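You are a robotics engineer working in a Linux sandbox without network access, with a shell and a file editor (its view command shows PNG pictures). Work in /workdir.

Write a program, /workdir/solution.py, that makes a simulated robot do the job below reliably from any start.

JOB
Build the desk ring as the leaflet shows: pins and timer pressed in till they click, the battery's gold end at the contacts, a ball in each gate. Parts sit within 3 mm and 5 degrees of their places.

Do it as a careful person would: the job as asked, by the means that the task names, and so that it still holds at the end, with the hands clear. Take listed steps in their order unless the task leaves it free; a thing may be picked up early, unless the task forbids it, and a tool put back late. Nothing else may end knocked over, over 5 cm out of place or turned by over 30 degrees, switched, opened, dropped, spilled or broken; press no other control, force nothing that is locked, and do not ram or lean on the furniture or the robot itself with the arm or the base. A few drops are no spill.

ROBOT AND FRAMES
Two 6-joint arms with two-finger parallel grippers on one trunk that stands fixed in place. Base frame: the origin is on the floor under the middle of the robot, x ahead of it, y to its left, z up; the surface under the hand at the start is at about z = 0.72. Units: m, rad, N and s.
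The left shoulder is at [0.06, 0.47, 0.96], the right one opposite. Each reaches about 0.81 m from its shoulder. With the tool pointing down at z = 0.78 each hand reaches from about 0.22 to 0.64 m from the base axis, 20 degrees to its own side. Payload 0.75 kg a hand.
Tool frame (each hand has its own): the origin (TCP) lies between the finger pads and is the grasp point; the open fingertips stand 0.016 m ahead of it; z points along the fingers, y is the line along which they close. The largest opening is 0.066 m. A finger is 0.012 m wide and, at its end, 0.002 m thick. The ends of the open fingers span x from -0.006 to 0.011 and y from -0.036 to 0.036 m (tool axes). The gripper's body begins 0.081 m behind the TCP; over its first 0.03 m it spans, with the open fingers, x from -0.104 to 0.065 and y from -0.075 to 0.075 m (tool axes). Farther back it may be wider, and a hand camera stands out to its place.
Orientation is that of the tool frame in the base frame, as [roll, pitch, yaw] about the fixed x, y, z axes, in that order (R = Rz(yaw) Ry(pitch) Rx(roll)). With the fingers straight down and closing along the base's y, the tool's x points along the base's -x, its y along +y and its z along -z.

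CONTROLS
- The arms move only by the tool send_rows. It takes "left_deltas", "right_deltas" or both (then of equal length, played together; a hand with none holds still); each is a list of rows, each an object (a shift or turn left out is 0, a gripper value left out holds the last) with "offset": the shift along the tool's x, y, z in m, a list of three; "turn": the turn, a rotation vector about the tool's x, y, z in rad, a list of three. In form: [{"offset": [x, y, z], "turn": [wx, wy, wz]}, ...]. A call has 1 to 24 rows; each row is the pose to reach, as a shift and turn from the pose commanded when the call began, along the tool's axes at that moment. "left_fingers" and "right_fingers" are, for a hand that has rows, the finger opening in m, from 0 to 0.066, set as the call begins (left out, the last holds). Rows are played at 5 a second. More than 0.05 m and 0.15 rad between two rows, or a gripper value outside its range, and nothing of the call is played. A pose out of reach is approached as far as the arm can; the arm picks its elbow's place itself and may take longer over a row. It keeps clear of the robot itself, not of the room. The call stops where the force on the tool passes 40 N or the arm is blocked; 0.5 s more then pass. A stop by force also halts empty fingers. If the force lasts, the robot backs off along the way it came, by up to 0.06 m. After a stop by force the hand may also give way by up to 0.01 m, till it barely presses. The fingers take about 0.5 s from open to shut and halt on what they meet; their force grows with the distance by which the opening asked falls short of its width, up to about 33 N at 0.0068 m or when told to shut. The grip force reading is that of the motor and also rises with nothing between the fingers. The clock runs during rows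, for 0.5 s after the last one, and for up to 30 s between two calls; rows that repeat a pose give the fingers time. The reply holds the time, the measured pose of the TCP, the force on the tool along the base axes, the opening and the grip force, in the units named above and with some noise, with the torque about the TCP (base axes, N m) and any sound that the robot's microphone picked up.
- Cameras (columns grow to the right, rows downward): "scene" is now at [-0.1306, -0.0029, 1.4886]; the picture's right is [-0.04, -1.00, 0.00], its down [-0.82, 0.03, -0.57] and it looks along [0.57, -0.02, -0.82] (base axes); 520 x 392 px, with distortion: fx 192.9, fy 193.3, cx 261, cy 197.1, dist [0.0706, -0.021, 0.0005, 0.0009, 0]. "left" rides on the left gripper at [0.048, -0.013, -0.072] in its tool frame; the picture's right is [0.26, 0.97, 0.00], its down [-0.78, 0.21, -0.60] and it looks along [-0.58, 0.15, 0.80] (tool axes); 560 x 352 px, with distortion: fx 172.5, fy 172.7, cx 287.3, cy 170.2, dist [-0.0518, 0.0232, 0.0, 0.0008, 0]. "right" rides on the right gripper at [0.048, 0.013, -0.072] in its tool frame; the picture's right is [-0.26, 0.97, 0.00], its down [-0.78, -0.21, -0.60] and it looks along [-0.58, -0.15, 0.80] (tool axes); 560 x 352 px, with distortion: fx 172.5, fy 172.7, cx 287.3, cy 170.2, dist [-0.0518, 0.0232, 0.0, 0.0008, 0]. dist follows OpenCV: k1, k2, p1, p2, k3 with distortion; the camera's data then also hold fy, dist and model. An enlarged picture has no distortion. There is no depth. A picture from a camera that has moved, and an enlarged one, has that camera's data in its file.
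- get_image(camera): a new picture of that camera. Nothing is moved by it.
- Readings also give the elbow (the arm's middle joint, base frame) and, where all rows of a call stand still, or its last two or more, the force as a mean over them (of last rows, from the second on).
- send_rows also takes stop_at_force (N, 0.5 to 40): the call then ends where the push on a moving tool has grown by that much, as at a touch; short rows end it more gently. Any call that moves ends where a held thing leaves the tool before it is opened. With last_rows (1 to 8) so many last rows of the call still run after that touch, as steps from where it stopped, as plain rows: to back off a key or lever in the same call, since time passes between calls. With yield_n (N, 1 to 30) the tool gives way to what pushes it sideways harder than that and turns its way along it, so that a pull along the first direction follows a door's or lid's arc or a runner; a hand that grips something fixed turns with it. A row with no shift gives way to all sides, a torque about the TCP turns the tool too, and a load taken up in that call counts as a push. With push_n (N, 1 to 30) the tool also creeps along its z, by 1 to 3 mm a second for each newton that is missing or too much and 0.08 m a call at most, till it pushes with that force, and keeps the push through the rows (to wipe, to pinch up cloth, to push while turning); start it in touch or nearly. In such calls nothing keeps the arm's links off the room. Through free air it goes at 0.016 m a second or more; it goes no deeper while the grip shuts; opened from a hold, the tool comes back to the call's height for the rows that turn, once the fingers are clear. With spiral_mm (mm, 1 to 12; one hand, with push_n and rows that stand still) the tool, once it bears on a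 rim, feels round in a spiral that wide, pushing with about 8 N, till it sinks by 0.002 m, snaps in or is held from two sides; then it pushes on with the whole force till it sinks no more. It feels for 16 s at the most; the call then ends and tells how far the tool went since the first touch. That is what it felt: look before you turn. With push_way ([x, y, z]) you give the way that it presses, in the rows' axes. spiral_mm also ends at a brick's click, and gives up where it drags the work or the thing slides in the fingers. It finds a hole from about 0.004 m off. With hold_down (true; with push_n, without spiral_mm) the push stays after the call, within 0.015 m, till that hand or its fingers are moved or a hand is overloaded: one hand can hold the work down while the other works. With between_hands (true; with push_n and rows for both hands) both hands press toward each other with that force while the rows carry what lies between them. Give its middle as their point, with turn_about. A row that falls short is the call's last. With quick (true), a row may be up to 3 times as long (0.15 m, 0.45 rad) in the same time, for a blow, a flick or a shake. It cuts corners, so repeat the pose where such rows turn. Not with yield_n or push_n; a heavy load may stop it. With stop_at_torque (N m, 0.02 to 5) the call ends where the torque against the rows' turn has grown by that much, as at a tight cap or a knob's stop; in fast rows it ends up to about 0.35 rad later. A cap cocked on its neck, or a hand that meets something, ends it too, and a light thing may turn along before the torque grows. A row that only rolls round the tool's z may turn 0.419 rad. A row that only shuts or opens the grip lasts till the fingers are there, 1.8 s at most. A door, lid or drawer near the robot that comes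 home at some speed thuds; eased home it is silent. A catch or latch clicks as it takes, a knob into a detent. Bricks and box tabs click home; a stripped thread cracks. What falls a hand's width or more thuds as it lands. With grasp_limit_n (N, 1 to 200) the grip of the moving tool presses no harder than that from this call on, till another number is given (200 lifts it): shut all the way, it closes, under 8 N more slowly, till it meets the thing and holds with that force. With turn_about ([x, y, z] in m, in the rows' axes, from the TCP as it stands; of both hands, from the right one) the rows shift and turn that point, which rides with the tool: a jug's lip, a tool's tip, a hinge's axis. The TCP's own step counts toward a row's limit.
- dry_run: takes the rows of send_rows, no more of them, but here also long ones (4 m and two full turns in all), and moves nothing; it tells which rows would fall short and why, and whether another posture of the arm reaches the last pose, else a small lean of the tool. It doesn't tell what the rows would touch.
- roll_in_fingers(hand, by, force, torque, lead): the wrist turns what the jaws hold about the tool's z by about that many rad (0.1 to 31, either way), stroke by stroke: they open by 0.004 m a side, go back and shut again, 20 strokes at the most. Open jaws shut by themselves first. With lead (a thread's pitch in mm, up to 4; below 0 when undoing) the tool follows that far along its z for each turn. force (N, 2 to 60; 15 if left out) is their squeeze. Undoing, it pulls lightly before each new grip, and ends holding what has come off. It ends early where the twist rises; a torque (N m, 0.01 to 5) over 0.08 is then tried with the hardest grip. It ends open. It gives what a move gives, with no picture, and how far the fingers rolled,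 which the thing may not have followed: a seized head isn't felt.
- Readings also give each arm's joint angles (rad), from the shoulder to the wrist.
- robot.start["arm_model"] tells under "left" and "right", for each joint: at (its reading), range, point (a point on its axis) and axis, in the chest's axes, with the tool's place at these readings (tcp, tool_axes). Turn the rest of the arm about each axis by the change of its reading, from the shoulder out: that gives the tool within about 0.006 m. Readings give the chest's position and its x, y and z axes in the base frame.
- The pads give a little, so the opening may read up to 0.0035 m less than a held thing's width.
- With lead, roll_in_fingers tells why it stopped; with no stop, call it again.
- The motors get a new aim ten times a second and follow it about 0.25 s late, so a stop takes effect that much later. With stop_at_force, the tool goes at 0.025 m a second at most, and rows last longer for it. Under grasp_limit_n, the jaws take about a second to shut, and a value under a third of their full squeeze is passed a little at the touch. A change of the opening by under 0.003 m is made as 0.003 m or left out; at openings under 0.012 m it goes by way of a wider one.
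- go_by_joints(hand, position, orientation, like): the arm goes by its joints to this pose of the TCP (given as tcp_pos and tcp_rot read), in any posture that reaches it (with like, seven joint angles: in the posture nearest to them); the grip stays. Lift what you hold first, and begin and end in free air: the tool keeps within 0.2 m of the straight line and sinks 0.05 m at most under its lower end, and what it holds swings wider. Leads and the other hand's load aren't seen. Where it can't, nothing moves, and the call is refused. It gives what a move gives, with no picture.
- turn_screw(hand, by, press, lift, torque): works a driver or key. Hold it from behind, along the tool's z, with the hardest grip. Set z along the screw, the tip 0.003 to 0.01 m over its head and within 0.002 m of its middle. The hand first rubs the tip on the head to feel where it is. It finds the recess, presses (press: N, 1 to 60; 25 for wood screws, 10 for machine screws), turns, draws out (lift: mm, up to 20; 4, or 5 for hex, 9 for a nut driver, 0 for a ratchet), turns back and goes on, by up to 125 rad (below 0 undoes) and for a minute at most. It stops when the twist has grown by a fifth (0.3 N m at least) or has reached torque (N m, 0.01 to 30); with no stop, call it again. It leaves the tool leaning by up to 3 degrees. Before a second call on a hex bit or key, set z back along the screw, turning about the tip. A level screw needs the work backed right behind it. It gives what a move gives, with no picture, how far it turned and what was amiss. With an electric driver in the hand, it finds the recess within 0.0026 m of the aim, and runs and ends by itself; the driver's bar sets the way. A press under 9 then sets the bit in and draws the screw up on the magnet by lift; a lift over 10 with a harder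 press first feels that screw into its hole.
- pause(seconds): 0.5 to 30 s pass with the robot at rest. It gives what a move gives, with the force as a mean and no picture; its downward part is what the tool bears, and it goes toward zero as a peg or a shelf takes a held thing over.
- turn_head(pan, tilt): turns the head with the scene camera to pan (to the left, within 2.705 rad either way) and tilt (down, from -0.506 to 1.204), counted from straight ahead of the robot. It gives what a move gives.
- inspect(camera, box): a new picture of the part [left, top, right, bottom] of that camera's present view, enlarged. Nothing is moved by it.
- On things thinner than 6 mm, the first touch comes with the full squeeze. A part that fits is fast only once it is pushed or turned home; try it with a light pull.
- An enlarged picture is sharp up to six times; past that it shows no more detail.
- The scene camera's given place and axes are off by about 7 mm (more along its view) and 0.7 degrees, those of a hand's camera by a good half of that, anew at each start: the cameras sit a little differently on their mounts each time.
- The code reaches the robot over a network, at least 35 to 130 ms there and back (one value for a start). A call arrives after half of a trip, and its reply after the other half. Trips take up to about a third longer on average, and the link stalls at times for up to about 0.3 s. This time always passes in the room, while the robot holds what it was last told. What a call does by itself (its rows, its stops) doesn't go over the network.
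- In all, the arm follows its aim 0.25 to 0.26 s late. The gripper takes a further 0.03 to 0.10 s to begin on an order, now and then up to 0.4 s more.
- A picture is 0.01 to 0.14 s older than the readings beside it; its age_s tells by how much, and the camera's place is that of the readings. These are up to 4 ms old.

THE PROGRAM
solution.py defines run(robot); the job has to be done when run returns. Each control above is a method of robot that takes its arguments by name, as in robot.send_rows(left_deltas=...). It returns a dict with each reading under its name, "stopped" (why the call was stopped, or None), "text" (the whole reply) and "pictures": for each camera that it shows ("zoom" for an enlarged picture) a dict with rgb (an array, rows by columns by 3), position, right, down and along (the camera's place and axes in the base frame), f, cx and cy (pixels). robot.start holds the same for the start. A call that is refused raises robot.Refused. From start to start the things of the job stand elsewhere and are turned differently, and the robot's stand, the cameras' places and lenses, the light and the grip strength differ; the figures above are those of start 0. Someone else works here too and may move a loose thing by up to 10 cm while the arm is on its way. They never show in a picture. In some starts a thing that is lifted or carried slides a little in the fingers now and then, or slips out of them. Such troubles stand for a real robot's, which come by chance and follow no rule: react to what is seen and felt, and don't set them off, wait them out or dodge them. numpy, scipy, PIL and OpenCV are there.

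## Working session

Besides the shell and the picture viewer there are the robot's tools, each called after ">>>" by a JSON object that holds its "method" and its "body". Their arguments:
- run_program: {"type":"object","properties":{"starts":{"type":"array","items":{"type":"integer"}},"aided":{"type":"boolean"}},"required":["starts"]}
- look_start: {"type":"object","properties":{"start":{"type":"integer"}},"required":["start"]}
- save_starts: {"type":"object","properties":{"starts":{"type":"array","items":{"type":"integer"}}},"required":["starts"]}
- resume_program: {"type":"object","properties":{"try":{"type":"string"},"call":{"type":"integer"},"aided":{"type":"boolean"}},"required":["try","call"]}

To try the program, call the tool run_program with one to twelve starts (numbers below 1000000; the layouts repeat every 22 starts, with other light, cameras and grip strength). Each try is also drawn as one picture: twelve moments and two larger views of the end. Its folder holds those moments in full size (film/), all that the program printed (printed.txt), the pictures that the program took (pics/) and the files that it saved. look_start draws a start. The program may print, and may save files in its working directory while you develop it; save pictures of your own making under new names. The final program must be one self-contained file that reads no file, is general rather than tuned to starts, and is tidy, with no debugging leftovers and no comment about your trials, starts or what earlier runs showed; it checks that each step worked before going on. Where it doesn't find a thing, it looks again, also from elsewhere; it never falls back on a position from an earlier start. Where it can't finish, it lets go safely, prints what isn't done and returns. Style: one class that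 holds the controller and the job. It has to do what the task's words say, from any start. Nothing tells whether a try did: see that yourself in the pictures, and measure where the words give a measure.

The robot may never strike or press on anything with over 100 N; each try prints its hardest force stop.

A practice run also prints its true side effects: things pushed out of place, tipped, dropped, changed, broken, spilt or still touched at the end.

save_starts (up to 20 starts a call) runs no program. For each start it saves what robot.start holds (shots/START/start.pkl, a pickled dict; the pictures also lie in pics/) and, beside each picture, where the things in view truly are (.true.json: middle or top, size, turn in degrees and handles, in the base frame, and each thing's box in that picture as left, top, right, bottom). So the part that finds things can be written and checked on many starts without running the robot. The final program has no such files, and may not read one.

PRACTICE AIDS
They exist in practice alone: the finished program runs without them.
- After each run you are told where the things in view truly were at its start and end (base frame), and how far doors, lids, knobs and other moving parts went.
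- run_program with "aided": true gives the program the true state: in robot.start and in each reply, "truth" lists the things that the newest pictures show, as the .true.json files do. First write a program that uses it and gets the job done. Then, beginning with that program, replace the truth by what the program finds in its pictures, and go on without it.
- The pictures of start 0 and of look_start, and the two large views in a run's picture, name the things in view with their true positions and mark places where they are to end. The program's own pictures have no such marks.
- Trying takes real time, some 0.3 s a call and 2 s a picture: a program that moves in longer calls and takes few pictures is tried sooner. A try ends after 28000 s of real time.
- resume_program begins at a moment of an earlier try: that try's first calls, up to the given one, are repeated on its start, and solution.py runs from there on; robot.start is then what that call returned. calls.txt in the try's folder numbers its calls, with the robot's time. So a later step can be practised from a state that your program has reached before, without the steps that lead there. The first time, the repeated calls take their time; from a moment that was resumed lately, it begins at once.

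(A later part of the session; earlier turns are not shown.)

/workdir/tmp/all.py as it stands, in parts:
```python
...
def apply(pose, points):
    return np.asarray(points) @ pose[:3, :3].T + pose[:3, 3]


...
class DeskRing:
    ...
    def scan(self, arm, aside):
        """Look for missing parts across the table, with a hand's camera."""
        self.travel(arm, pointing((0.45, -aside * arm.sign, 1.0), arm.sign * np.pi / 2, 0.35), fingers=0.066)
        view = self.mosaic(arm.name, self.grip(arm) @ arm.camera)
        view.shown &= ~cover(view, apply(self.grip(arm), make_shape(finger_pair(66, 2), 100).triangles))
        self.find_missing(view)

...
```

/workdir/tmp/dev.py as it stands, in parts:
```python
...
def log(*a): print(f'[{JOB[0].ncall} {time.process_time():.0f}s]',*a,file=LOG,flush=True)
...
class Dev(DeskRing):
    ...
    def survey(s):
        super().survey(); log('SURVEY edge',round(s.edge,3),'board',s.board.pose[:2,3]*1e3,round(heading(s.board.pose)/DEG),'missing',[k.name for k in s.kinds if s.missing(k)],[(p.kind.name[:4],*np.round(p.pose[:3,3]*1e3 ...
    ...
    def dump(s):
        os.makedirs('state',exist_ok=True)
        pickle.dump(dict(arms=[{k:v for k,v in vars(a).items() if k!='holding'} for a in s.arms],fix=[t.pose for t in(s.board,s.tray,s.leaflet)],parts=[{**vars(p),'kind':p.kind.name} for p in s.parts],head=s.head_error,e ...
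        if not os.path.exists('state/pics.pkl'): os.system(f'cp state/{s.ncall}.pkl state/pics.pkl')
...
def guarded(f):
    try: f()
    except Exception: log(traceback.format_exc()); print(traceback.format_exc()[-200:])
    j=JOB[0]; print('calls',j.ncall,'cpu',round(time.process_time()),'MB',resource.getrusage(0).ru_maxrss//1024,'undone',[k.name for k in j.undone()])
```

>>> {"method": "run_program", "body": {"starts": [50,56,57,47,48]}}

```text
start 50: the program ran to its end; ended at 882 s after 485 calls; force stops 0; side effects: none; picture: runs/028_start50/film.png
truly, at the start (base frame, m): ring board middle [0.516, -0.063, 0.732], turned -87.0 degrees; coil block middle [0.578, -0.299, 0.743], turned -79.0 degrees; gate block middle [0.507, -0.254, 0.735], turned -82.0 degrees; coil block middle [0.673, -0.385, 0.743], turned -11.0 degrees; gate block middle [0.649, -0.465, 0.735], turned -155.0 degrees; grey ring curve middle [0.383, 0.152, 0.734], turned -86.0 degrees; green ring curve middle [0.51, 0.179, 0.734], turned -90.0 degrees; grey ring curve middle [0.646, 0.243, 0.734], turned -118.0 degrees; green ring curve middle [0.467, 0.343, 0.734], turned 135.0 degrees; runner ball middle [0.303, -0.269, 0.728], turned -86.0 degrees; runner ball middle [0.326, -0.347, 0.728], turned 2.0 degrees; battery pack middle [0.343, 0.421, 0.729], turned 16.0 degrees; ring pin middle [0.42, -0.235, 0.74], turned -90.0 degrees; ring pin middle [0.42, -0.283, 0.74], turned -90.0 degrees; ring pin middle [0.42, -0.331, 0.74], turned -90.0 degrees; ring pin middle [0.476, -0.372, 0.728], turned -2.0 degrees
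truly, at the end (base frame, m): ring board middle [0.411, -0.068, 0.732], turned -91.0 degrees; coil block middle [0.508, -0.069, 0.757], turned -90.0 degrees; gate block middle [0.41, -0.165, 0.749], turned 179.0 degrees; coil block middle [0.314, -0.066, 0.757], turned -90.0 degrees; gate block middle [0.412, 0.029, 0.749], turned 179.0 degrees; grey ring curve middle [0.491, -0.15, 0.748], turned -136.0 degrees; green ring curve middle [0.492, 0.011, 0.748], turned -46.0 degrees; grey ring curve middle [0.332, 0.014, 0.748], turned 45.0 degrees; green ring curve middle [0.33, -0.147, 0.748], turned 135.0 degrees; runner ball middle [0.41, -0.165, 0.76], turned 128.0 degrees; battery pack middle [0.377, -0.068, 0.743], turned -91.0 degrees; ring pin middle [0.312, 0.034, 0.742], turned -56.0 degrees; ring pin middle [0.309, -0.167, 0.742], turned 48.0 degrees; lap timer middle [0.443, -0.069, 0.749], turned -91.0 degrees; pin holder middle [0.394, -0.325, 0.73], turned -89.0 degrees
Looking again: the left arm was stopped in row 6 (left hand): the held thing left the tool; the commanded pose is now the measured one.
Looking again: the green curve has slipped out.
The desk ring is built.

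start 56: the program ran to its end; ended at 866 s after 481 calls; force stops 0; side effects: none; picture: runs/028_start56/film.png
truly, at the start (base frame, m): ring board middle [0.437, -0.104, 0.732], turned -7.0 degrees; coil block middle [0.561, -0.421, 0.743], turned -24.0 degrees; gate block middle [0.593, -0.511, 0.735], turned 162.0 degrees; coil block middle [0.527, -0.3, 0.743], turned -140.0 degrees; gate block middle [0.473, -0.401, 0.735], turned -88.0 degrees; grey ring curve middle [0.341, 0.116, 0.734], turned -91.0 degrees; green ring curve middle [0.449, 0.141, 0.734], turned -99.0 degrees; grey ring curve middle [0.555, 0.142, 0.734], turned 93.0 degrees; green ring curve middle [0.475, 0.335, 0.734], turned -36.0 degrees; runner ball middle [0.268, -0.27, 0.728], turned 78.0 degrees; runner ball middle [0.278, -0.326, 0.728], turned 134.0 degrees; battery pack middle [0.327, 0.242, 0.729], turned 10.0 degrees; ring pin middle [0.426, -0.336, 0.728], turned 84.0 degrees; ring pin middle [0.37, -0.333, 0.74], turned -90.0 degrees; ring pin middle [0.461, -0.328, 0.728], turned -94.0 degrees; ring pin middle [0.425, -0.481, 0.728], turned -107.0 degrees
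truly, at the end (base frame, m): ring board middle [0.375, -0.107, 0.732], turned -2.0 degrees; coil block middle [0.379, -0.01, 0.757], turned 178.0 degrees; gate block middle [0.279, -0.103, 0.748], turned 89.0 degrees; coil block middle [0.373, -0.204, 0.757], turned -2.0 degrees; gate block middle [0.472, -0.109, 0.748], turned -92.0 degrees; grey ring curve middle [0.459, -0.028, 0.748], turned -47.0 degrees; green ring curve middle [0.453, -0.189, 0.748], turned -137.0 degrees; grey ring curve middle [0.293, -0.184, 0.748], turned 133.0 degrees; green ring curve middle [0.297, -0.024, 0.748], turned 43.0 degrees; runner ball middle [0.472, -0.109, 0.76], turned 130.0 degrees; battery pack middle [0.375, -0.141, 0.743], turned -3.0 degrees; ring pin middle [0.272, -0.204, 0.742], turned 58.0 degrees; ring pin middle [0.278, -0.003, 0.742], turned -38.0 degrees; ring pin middle [0.473, -0.21, 0.742], turned -59.0 degrees; lap timer middle [0.376, -0.075, 0.749], turned -2.0 degrees; pin holder middle [0.345, -0.375, 0.73], turned -90.0 degrees
Looking again: a pin is not where it was.
The desk ring is built.

start 57: the program ran to its end; ended at 803 s after 457 calls; force stops 0; side effects: none; picture: runs/028_start57/film.png
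truly, at the start (base frame, m): ring board middle [0.445, -0.1, 0.732], turned -90.0 degrees; coil block middle [0.452, -0.462, 0.743], turned 99.0 degrees; gate block middle [0.633, -0.411, 0.735], turned -90.0 degrees; coil block middle [0.484, -0.359, 0.743], turned -29.0 degrees; gate block middle [0.553, -0.449, 0.735], turned -104.0 degrees; grey ring curve middle [0.301, 0.131, 0.734], turned -130.0 degrees; green ring curve middle [0.455, 0.085, 0.734], turned -4.0 degrees; grey ring curve middle [0.539, 0.215, 0.734], turned 176.0 degrees; green ring curve middle [0.385, 0.304, 0.734], turned -43.0 degrees; runner ball middle [0.317, -0.273, 0.748], turned 125.0 degrees; runner ball middle [0.267, -0.346, 0.728], turned -136.0 degrees; battery pack middle [0.282, 0.301, 0.729], turned 96.0 degrees; ring pin middle [0.445, -0.282, 0.728], turned -173.0 degrees; ring pin middle [0.37, -0.333, 0.74], turned -90.0 degrees; ring pin middle [0.418, -0.378, 0.728], turned -98.0 degrees; ring pin middle [0.37, -0.429, 0.74], turned -90.0 degrees
truly, at the end (base frame, m): ring board middle [0.36, -0.115, 0.732], turned -92.0 degrees; coil block middle [0.457, -0.12, 0.757], turned -92.0 degrees; gate block middle [0.356, -0.212, 0.748], turned 178.0 degrees; coil block middle [0.263, -0.112, 0.757], turned 88.0 degrees; gate block middle [0.364, -0.019, 0.748], turned -2.0 degrees; grey ring curve middle [0.437, -0.199, 0.748], turned -138.0 degrees; green ring curve middle [0.443, -0.038, 0.748], turned -47.0 degrees; grey ring curve middle [0.283, -0.031, 0.748], turned 43.0 degrees; green ring curve middle [0.276, -0.193, 0.748], turned 132.0 degrees; runner ball middle [0.356, -0.212, 0.76], turned 99.0 degrees; battery pack middle [0.326, -0.114, 0.743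], turned -93.0 degrees; ring pin middle [0.456, -0.22, 0.742], turned -62.0 degrees; ring pin middle [0.263, -0.011, 0.742], turned 166.0 degrees; ring pin middle [0.255, -0.212, 0.742], turned 171.0 degrees; lap timer middle [0.392, -0.117, 0.748], turned -92.0 degrees; pin holder middle [0.343, -0.375, 0.73], turned -90.0 degrees
The desk ring is built.

start 47: the program ran to its end; ended at 1037 s after 536 calls; force stops 0; side effects: none; picture: runs/028_start47/film.png
truly, at the start (base frame, m): ring board middle [0.476, 0.052, 0.732], turned -90.0 degrees; coil block middle [0.645, -0.242, 0.743], turned 131.0 degrees; gate block middle [0.564, -0.14, 0.735], turned -85.0 degrees; coil block middle [0.693, -0.337, 0.743], turned 144.0 degrees; gate block middle [0.543, -0.285, 0.735], turned 66.0 degrees; grey ring curve middle [0.368, 0.282, 0.734], turned -76.0 degrees; green ring curve middle [0.481, 0.284, 0.734], turned -94.0 degrees; grey ring curve middle [0.585, 0.288, 0.734], turned 87.0 degrees; green ring curve middle [0.598, 0.472, 0.734], turned 128.0 degrees; runner ball middle [0.356, -0.201, 0.748], turned 150.0 degrees; runner ball middle [0.321, -0.22, 0.728], turned -52.0 degrees; battery pack middle [0.368, 0.454, 0.729], turned -107.0 degrees; ring pin middle [0.47, -0.148, 0.728], turned -99.0 degrees; ring pin middle [0.41, -0.171, 0.74], turned -95.0 degrees; ring pin middle [0.465, -0.287, 0.728], turned 45.0 degrees; ring pin middle [0.533, -0.366, 0.728], turned -20.0 degrees
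truly, at the end (base frame, m): ring board middle [0.422, 0.058, 0.732], turned -89.0 degrees; coil block middle [0.519, 0.06, 0.757], turned -89.0 degrees; gate block middle [0.419, 0.155, 0.748], turned 2.0 degrees; coil block middle [0.325, 0.055, 0.757], turned 91.0 degrees; gate block middle [0.424, -0.04, 0.749], turned 1.0 degrees; grey ring curve middle [0.504, -0.021, 0.748], turned -133.0 degrees; green ring curve middle [0.501, 0.14, 0.748], turned -44.0 degrees; grey ring curve middle [0.339, 0.136, 0.748], turned 46.0 degrees; green ring curve middle [0.344, -0.025, 0.748], turned 137.0 degrees; runner ball middle [0.419, 0.155, 0.76], turned -128.0 degrees; battery pack middle [0.387, 0.057, 0.743], turned -88.0 degrees; ring pin middle [0.324, -0.045, 0.742], turned 36.0 degrees; ring pin middle [0.525, -0.041, 0.742], turned -151.0 degrees; ring pin middle [0.52, 0.161, 0.742], turned 106.0 degrees; ring pin middle [0.319, 0.156, 0.742], turned 100.0 degrees; lap timer middle [0.454, 0.058, 0.748], turned -89.0 degrees
Looking again: the right arm was stopped in row 6 (right hand): the held thing left the tool; the commanded pose is now the measured one.
Looking again: the coil block has slipped out.
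Looking again: a gate block is not where it was.
The desk ring is built.

start 48: the program ran to its end; ended at 538 s after 298 calls; force stops 0; side effects: none; picture: runs/028_start48/film.png
truly, at the start (base frame, m): ring board middle [0.45, 0.113, 0.732], turned -89.0 degrees; coil block middle [0.633, -0.172, 0.743], turned -102.0 degrees; gate block middle [0.502, -0.121, 0.735], turned -121.0 degrees; coil block middle [0.509, -0.299, 0.743], turned 2.0 degrees; gate block middle [0.459, -0.217, 0.735], turned -94.0 degrees; grey ring curve middle [0.334, 0.324, 0.734], turned -80.0 degrees; green ring curve middle [0.475, 0.351, 0.734], turned -104.0 degrees; grey ring curve middle [0.658, 0.414, 0.734], turned -69.0 degrees; green ring curve middle [0.465, 0.538, 0.734], turned 87.0 degrees; runner ball middle [0.274, -0.015, 0.728], turned 40.0 degrees; runner ball middle [0.259, -0.123, 0.728], turned -8.0 degrees; battery pack middle [0.29, 0.463, 0.729], turned -13.0 degrees; ring pin middle [0.425, -0.067, 0.728], turned 14.0 degrees; ring pin middle [0.37, -0.133, 0.74], turned -90.0 degrees; ring pin middle [0.37, -0.181, 0.74], turned -90.0 degrees; ring pin middle [0.522, -0.216, 0.728], turned 53.0 degrees
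truly, at the end (base frame, m): ring board middle [0.45, 0.113, 0.732], turned -89.0 degrees; coil block middle [0.633, -0.172, 0.743], turned -102.0 degrees; gate block middle [0.502, -0.121, 0.735], turned -121.0 degrees; coil block middle [0.509, -0.299, 0.743], turned 2.0 degrees; gate block middle [0.459, -0.217, 0.735], turned -94.0 degrees; grey ring curve middle [0.334, 0.324, 0.734], turned -80.0 degrees; green ring curve middle [0.475, 0.351, 0.734], turned -104.0 degrees; grey ring curve middle [0.658, 0.414, 0.734], turned -69.0 degrees; green ring curve middle [0.465, 0.538, 0.734], turned 87.0 degrees; runner ball middle [0.274, -0.015, 0.728], turned 40.0 degrees; battery pack middle [0.29, 0.463, 0.729], turned -13.0 degrees; ring pin middle [0.425, -0.067, 0.728], turned 14.0 degrees; ring pin middle [0.37, -0.133, 0.74], turned -90.0 degrees; ring pin middle [0.37, -0.181, 0.74], turned -90.0 degrees; ring pin middle [0.522, -0.216, 0.728], turned 53.0 degrees; lap timer middle [0.323, -0.25, 0.744], turned -90.0 degrees
Looking again: the left hand does not see the board well.
Looking again: the left hand does not see the board well.
Looking again: the left hand does not see the board well.
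Looking again: the left hand does not see the board well.
Looking again: the left hand does not see the board well.
Looking again: the left hand does not see the board well.
Looking again: the left hand does not see the board well.
Looking again: the left hand does not see the board well.
Looking again: the left hand does not see the board well.
Looking again: the left hand does not see the board well.
Looking again: the left hand does not see the board well.
Not done: coil block, gate block, grey curve, green curve, pin, timer, battery, ball.
```

View /workdir/tmp/m.png

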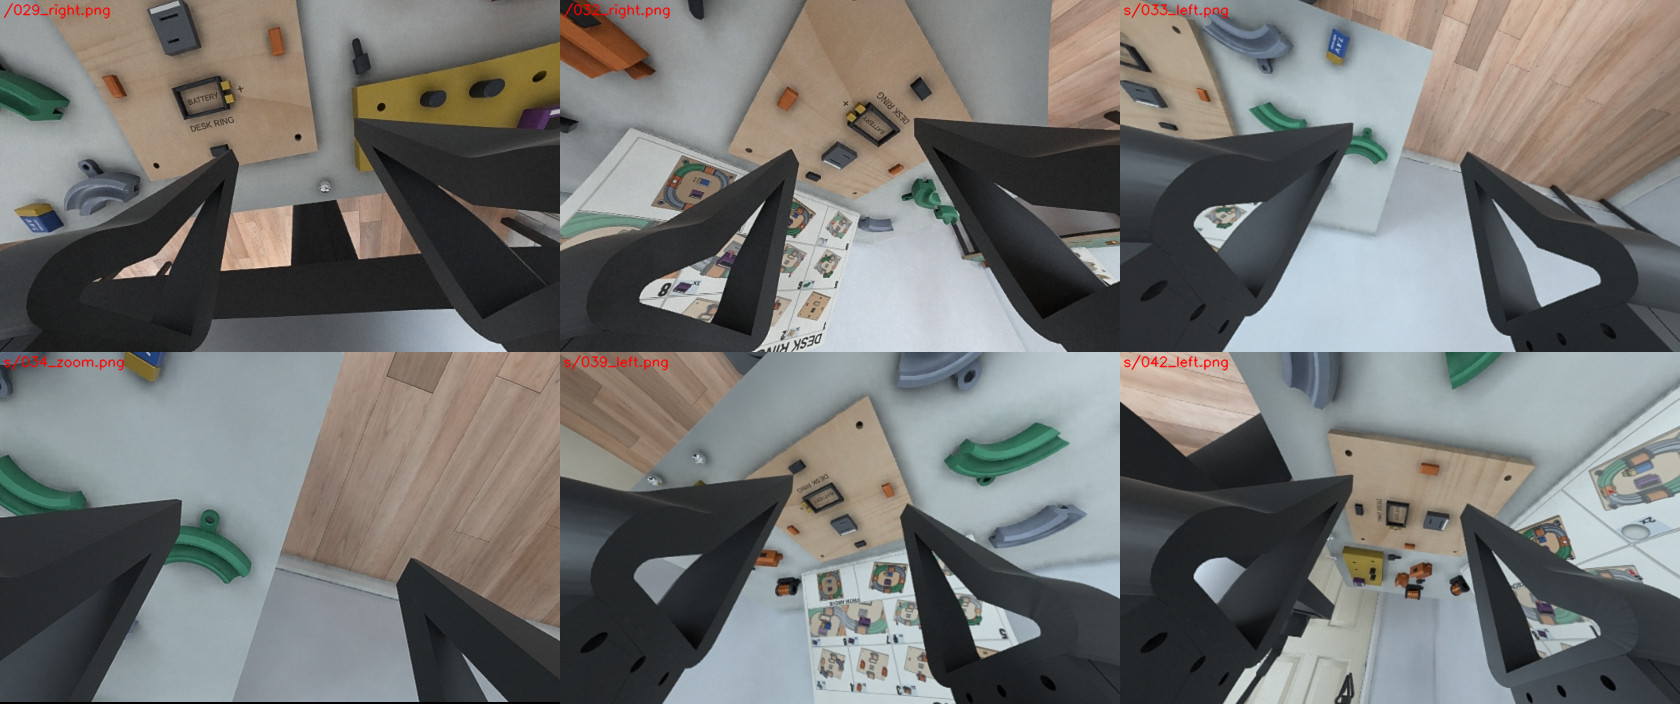

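View /workdir/tmp/m.png

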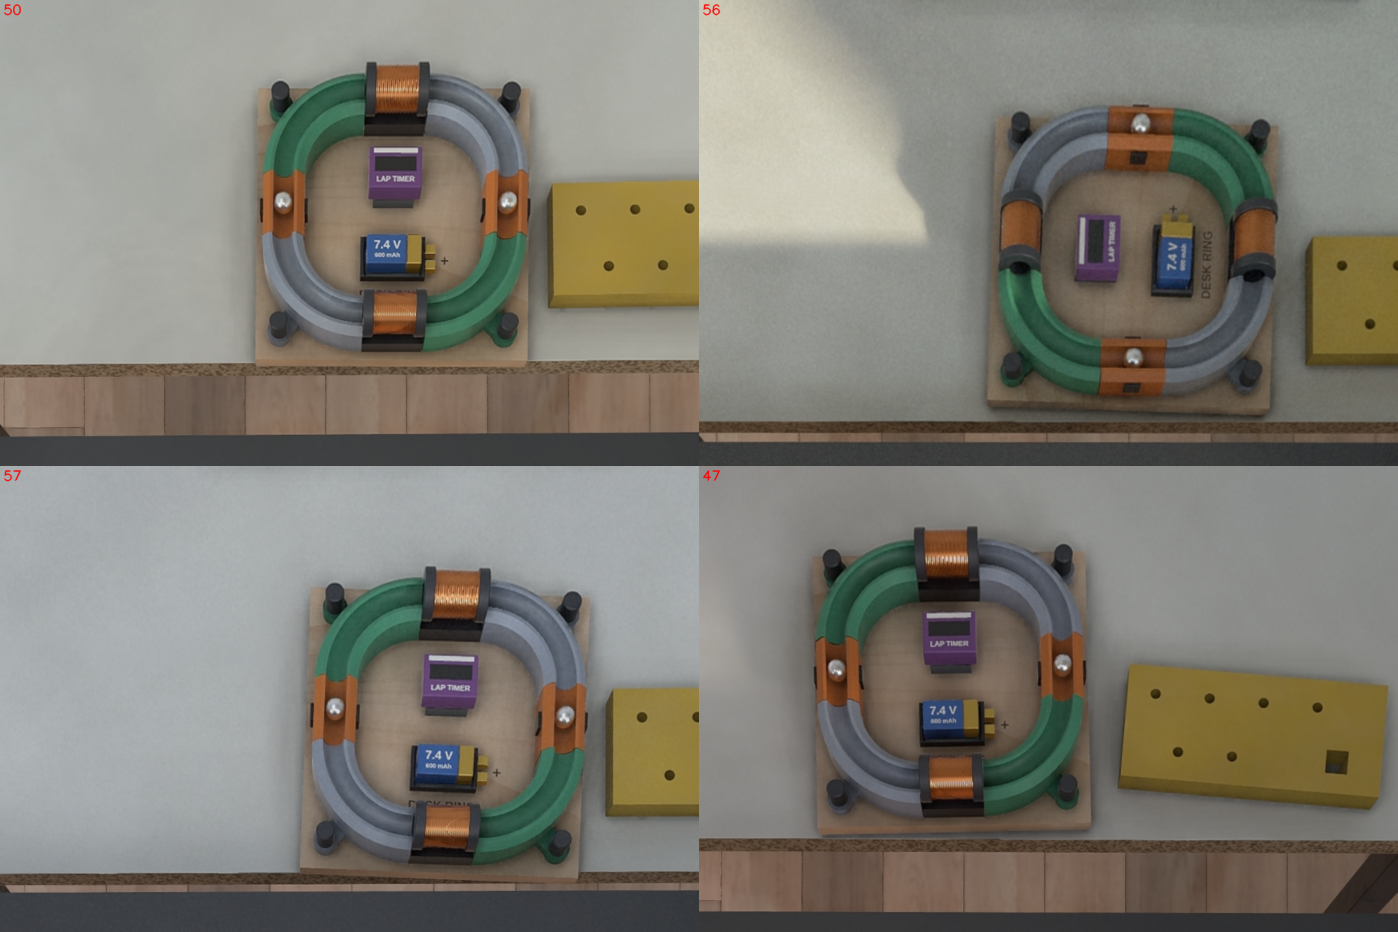

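```bash
cd /workdir && cat > solution.py <<'E'
exec(open('/workdir/tmp/dev.py').read())
def run(robot):
    j=Dev(robot)
    def go():
        j.survey(); j.calibrate(j.arms); j.dump(); known=j.parts
        for arm,aside in itertools.product(j.arms,(.3,.6)):
            j.parts=[p for p in known if p.kind.name not in('pin','ball','timer','battery')]; n=len(j.parts); t=time.process_time(); c=j.ncall
            j.scan(arm,aside); out=[]
            for p in j.parts[n:]:
                m=apply(p.pose,p.kind.centre); d=min([np.linalg.norm(apply(q.pose,q.kind.centre)-m) for q in known if q.kind is p.kind]+[9])
                out.append(f'{p.kind.name[:3]}{d*1e3:.0f}'+(f'@{m[:2].round(2)}' if d>.02 else ''))
            log('SCAN',arm.name,aside,c,j.ncall,out,round(time.process_time()-t))
    guarded(go)
E
```

```text
(no output)
```

>>> {"method": "run_program", "body": {"starts": [48,67,100], "aided": true}}

```text
start 48: the program ran to its end; ended at 206 s after 78 calls; force stops 0; side effects: none; picture: runs/029_start48/film.png
truly, at the start (base frame, m): ring board middle [0.45, 0.113, 0.732], turned -89.0 degrees; coil block middle [0.633, -0.172, 0.743], turned -102.0 degrees; gate block middle [0.502, -0.121, 0.735], turned -121.0 degrees; coil block middle [0.509, -0.299, 0.743], turned 2.0 degrees; gate block middle [0.459, -0.217, 0.735], turned -94.0 degrees; grey ring curve middle [0.334, 0.324, 0.734], turned -80.0 degrees; green ring curve middle [0.475, 0.351, 0.734], turned -104.0 degrees; grey ring curve middle [0.658, 0.414, 0.734], turned -69.0 degrees; green ring curve middle [0.465, 0.538, 0.734], turned 87.0 degrees; runner ball middle [0.274, -0.015, 0.728], turned 40.0 degrees; runner ball middle [0.259, -0.123, 0.728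], turned -8.0 degrees; battery pack middle [0.29, 0.463, 0.729], turned -13.0 degrees; ring pin middle [0.425, -0.067, 0.728], turned 14.0 degrees; ring pin middle [0.37, -0.133, 0.74], turned -90.0 degrees; ring pin middle [0.37, -0.181, 0.74], turned -90.0 degrees; ring pin middle [0.522, -0.216, 0.728], turned 53.0 degrees
truly, at the end (base frame, m): ring board middle [0.45, 0.113, 0.732], turned -89.0 degrees; coil block middle [0.633, -0.172, 0.743], turned -102.0 degrees; gate block middle [0.502, -0.121, 0.735], turned -121.0 degrees; coil block middle [0.509, -0.299, 0.743], turned 2.0 degrees; gate block middle [0.459, -0.217, 0.735], turned -94.0 degrees; grey ring curve middle [0.334, 0.324, 0.734], turned -80.0 degrees; green ring curve middle [0.475, 0.351, 0.734], turned -104.0 degrees; grey ring curve middle [0.658, 0.414, 0.734], turned -69.0 degrees; green ring curve middle [0.465, 0.538, 0.734], turned 87.0 degrees; battery pack middle [0.29, 0.463, 0.729], turned -13.0 degrees; ring pin middle [0.425, -0.067, 0.728], turned 14.0 degrees; ring pin middle [0.37, -0.133, 0.74], turned -90.0 degrees; ring pin middle [0.37, -0.181, 0.74], turned -90.0 degrees; ring pin middle [0.522, -0.216, 0.728], turned 53.0 degrees; lap timer middle [0.323, -0.25, 0.744], turned -90.0 degrees
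calls 78 cpu 280 MB 517 undone ['coil block', 'gate block', 'grey curve', 'green curve', 'pin', 'timer', 'battery', 'ball']

start 67: the program ran to its end; ended at 203 s after 77 calls; force stops 0; side effects: none; picture: runs/029_start67/film.png
truly, at the start (base frame, m): ring board middle [0.556, 0.105, 0.732], turned -83.0 degrees; coil block middle [0.66, -0.148, 0.743], turned -28.0 degrees; gate block middle [0.577, -0.123, 0.735], turned -81.0 degrees; coil block middle [0.69, -0.323, 0.743], turned -55.0 degrees; gate block middle [0.585, -0.272, 0.735], turned 146.0 degrees; grey ring curve middle [0.443, 0.363, 0.734], turned 90.0 degrees; green ring curve middle [0.546, 0.324, 0.734], turned -98.0 degrees; grey ring curve middle [0.654, 0.325, 0.734], turned 85.0 degrees; green ring curve middle [0.613, 0.526, 0.734], turned -108.0 degrees; runner ball middle [0.414, -0.1, 0.747], turned -89.0 degrees; runner ball middle [0.408, -0.173, 0.748], turned -28.0 degrees; battery pack middle [0.386, 0.547, 0.729], turned 108.0 degrees; ring pin middle [0.52, -0.095, 0.728], turned -97.0 degrees; ring pin middle [0.516, -0.162, 0.728], turned 131.0 degrees; ring pin middle [0.466, -0.171, 0.74], turned -89.0 degrees; ring pin middle [0.581, -0.348, 0.728], turned -94.0 degrees
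truly, at the end (base frame, m): ring board middle [0.556, 0.105, 0.732], turned -83.0 degrees; coil block middle [0.66, -0.148, 0.743], turned -28.0 degrees; gate block middle [0.577, -0.123, 0.735], turned -81.0 degrees; coil block middle [0.69, -0.323, 0.743], turned -55.0 degrees; gate block middle [0.585, -0.272, 0.735], turned 146.0 degrees; grey ring curve middle [0.443, 0.363, 0.734], turned 90.0 degrees; green ring curve middle [0.546, 0.324, 0.734], turned -98.0 degrees; grey ring curve middle [0.654, 0.325, 0.734], turned 85.0 degrees; green ring curve middle [0.613, 0.526, 0.734], turned -108.0 degrees; runner ball middle [0.414, -0.1, 0.747], turned -89.0 degrees; runner ball middle [0.408, -0.173, 0.748], turned -28.0 degrees; battery pack middle [0.386, 0.547, 0.729], turned 108.0 degrees; ring pin middle [0.52, -0.095, 0.728], turned -97.0 degrees; ring pin middle [0.516, -0.162, 0.728], turned 131.0 degrees; ring pin middle [0.466, -0.171, 0.74], turned -89.0 degrees; ring pin middle [0.581, -0.348, 0.728], turned -94.0 degrees
calls 77 cpu 300 MB 505 undone ['coil block', 'gate block', 'grey curve', 'green curve', 'pin', 'timer', 'battery', 'ball']

start 100: the program ran to its end; ended at 206 s after 78 calls; force stops 0; side effects: none; picture: runs/029_start100/film.png
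truly, at the start (base frame, m): ring board middle [0.437, -0.104, 0.732], turned -7.0 degrees; coil block middle [0.561, -0.421, 0.743], turned -24.0 degrees; gate block middle [0.593, -0.511, 0.735], turned 162.0 degrees; coil block middle [0.527, -0.3, 0.743], turned -140.0 degrees; gate block middle [0.473, -0.401, 0.735], turned -88.0 degrees; grey ring curve middle [0.341, 0.116, 0.734], turned -91.0 degrees; green ring curve middle [0.449, 0.141, 0.734], turned -99.0 degrees; grey ring curve middle [0.555, 0.142, 0.734], turned 93.0 degrees; green ring curve middle [0.475, 0.335, 0.734], turned -36.0 degrees; runner ball middle [0.268, -0.27, 0.728], turned 78.0 degrees; runner ball middle [0.278, -0.326, 0.728], turned 134.0 degrees; battery pack middle [0.327, 0.242, 0.729], turned 10.0 degrees; ring pin middle [0.426, -0.336, 0.728], turned 84.0 degrees; ring pin middle [0.37, -0.333, 0.74], turned -90.0 degrees; ring pin middle [0.461, -0.328, 0.728], turned -94.0 degrees; ring pin middle [0.425, -0.481, 0.728], turned -107.0 degrees
truly, at the end (base frame, m): ring board middle [0.437, -0.104, 0.732], turned -7.0 degrees; coil block middle [0.561, -0.421, 0.743], turned -24.0 degrees; gate block middle [0.593, -0.511, 0.735], turned 162.0 degrees; coil block middle [0.527, -0.3, 0.743], turned -140.0 degrees; gate block middle [0.473, -0.401, 0.735], turned -88.0 degrees; grey ring curve middle [0.341, 0.116, 0.734], turned -91.0 degrees; green ring curve middle [0.449, 0.141, 0.734], turned -99.0 degrees; grey ring curve middle [0.555, 0.142, 0.734], turned 93.0 degrees; green ring curve middle [0.475, 0.335, 0.734], turned -36.0 degrees; runner ball middle [0.268, -0.27, 0.728], turned 78.0 degrees; runner ball middle [0.278, -0.326, 0.728], turned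 134.0 degrees; battery pack middle [0.327, 0.242, 0.729], turned 10.0 degrees; ring pin middle [0.426, -0.336, 0.728], turned 84.0 degrees; ring pin middle [0.37, -0.333, 0.74], turned -90.0 degrees; ring pin middle [0.461, -0.328, 0.728], turned -94.0 degrees; ring pin middle [0.425, -0.481, 0.728], turned -107.0 degrees
calls 78 cpu 273 MB 505 undone ['coil block', 'gate block', 'grey curve', 'green curve', 'pin', 'timer', 'battery', 'ball']
```

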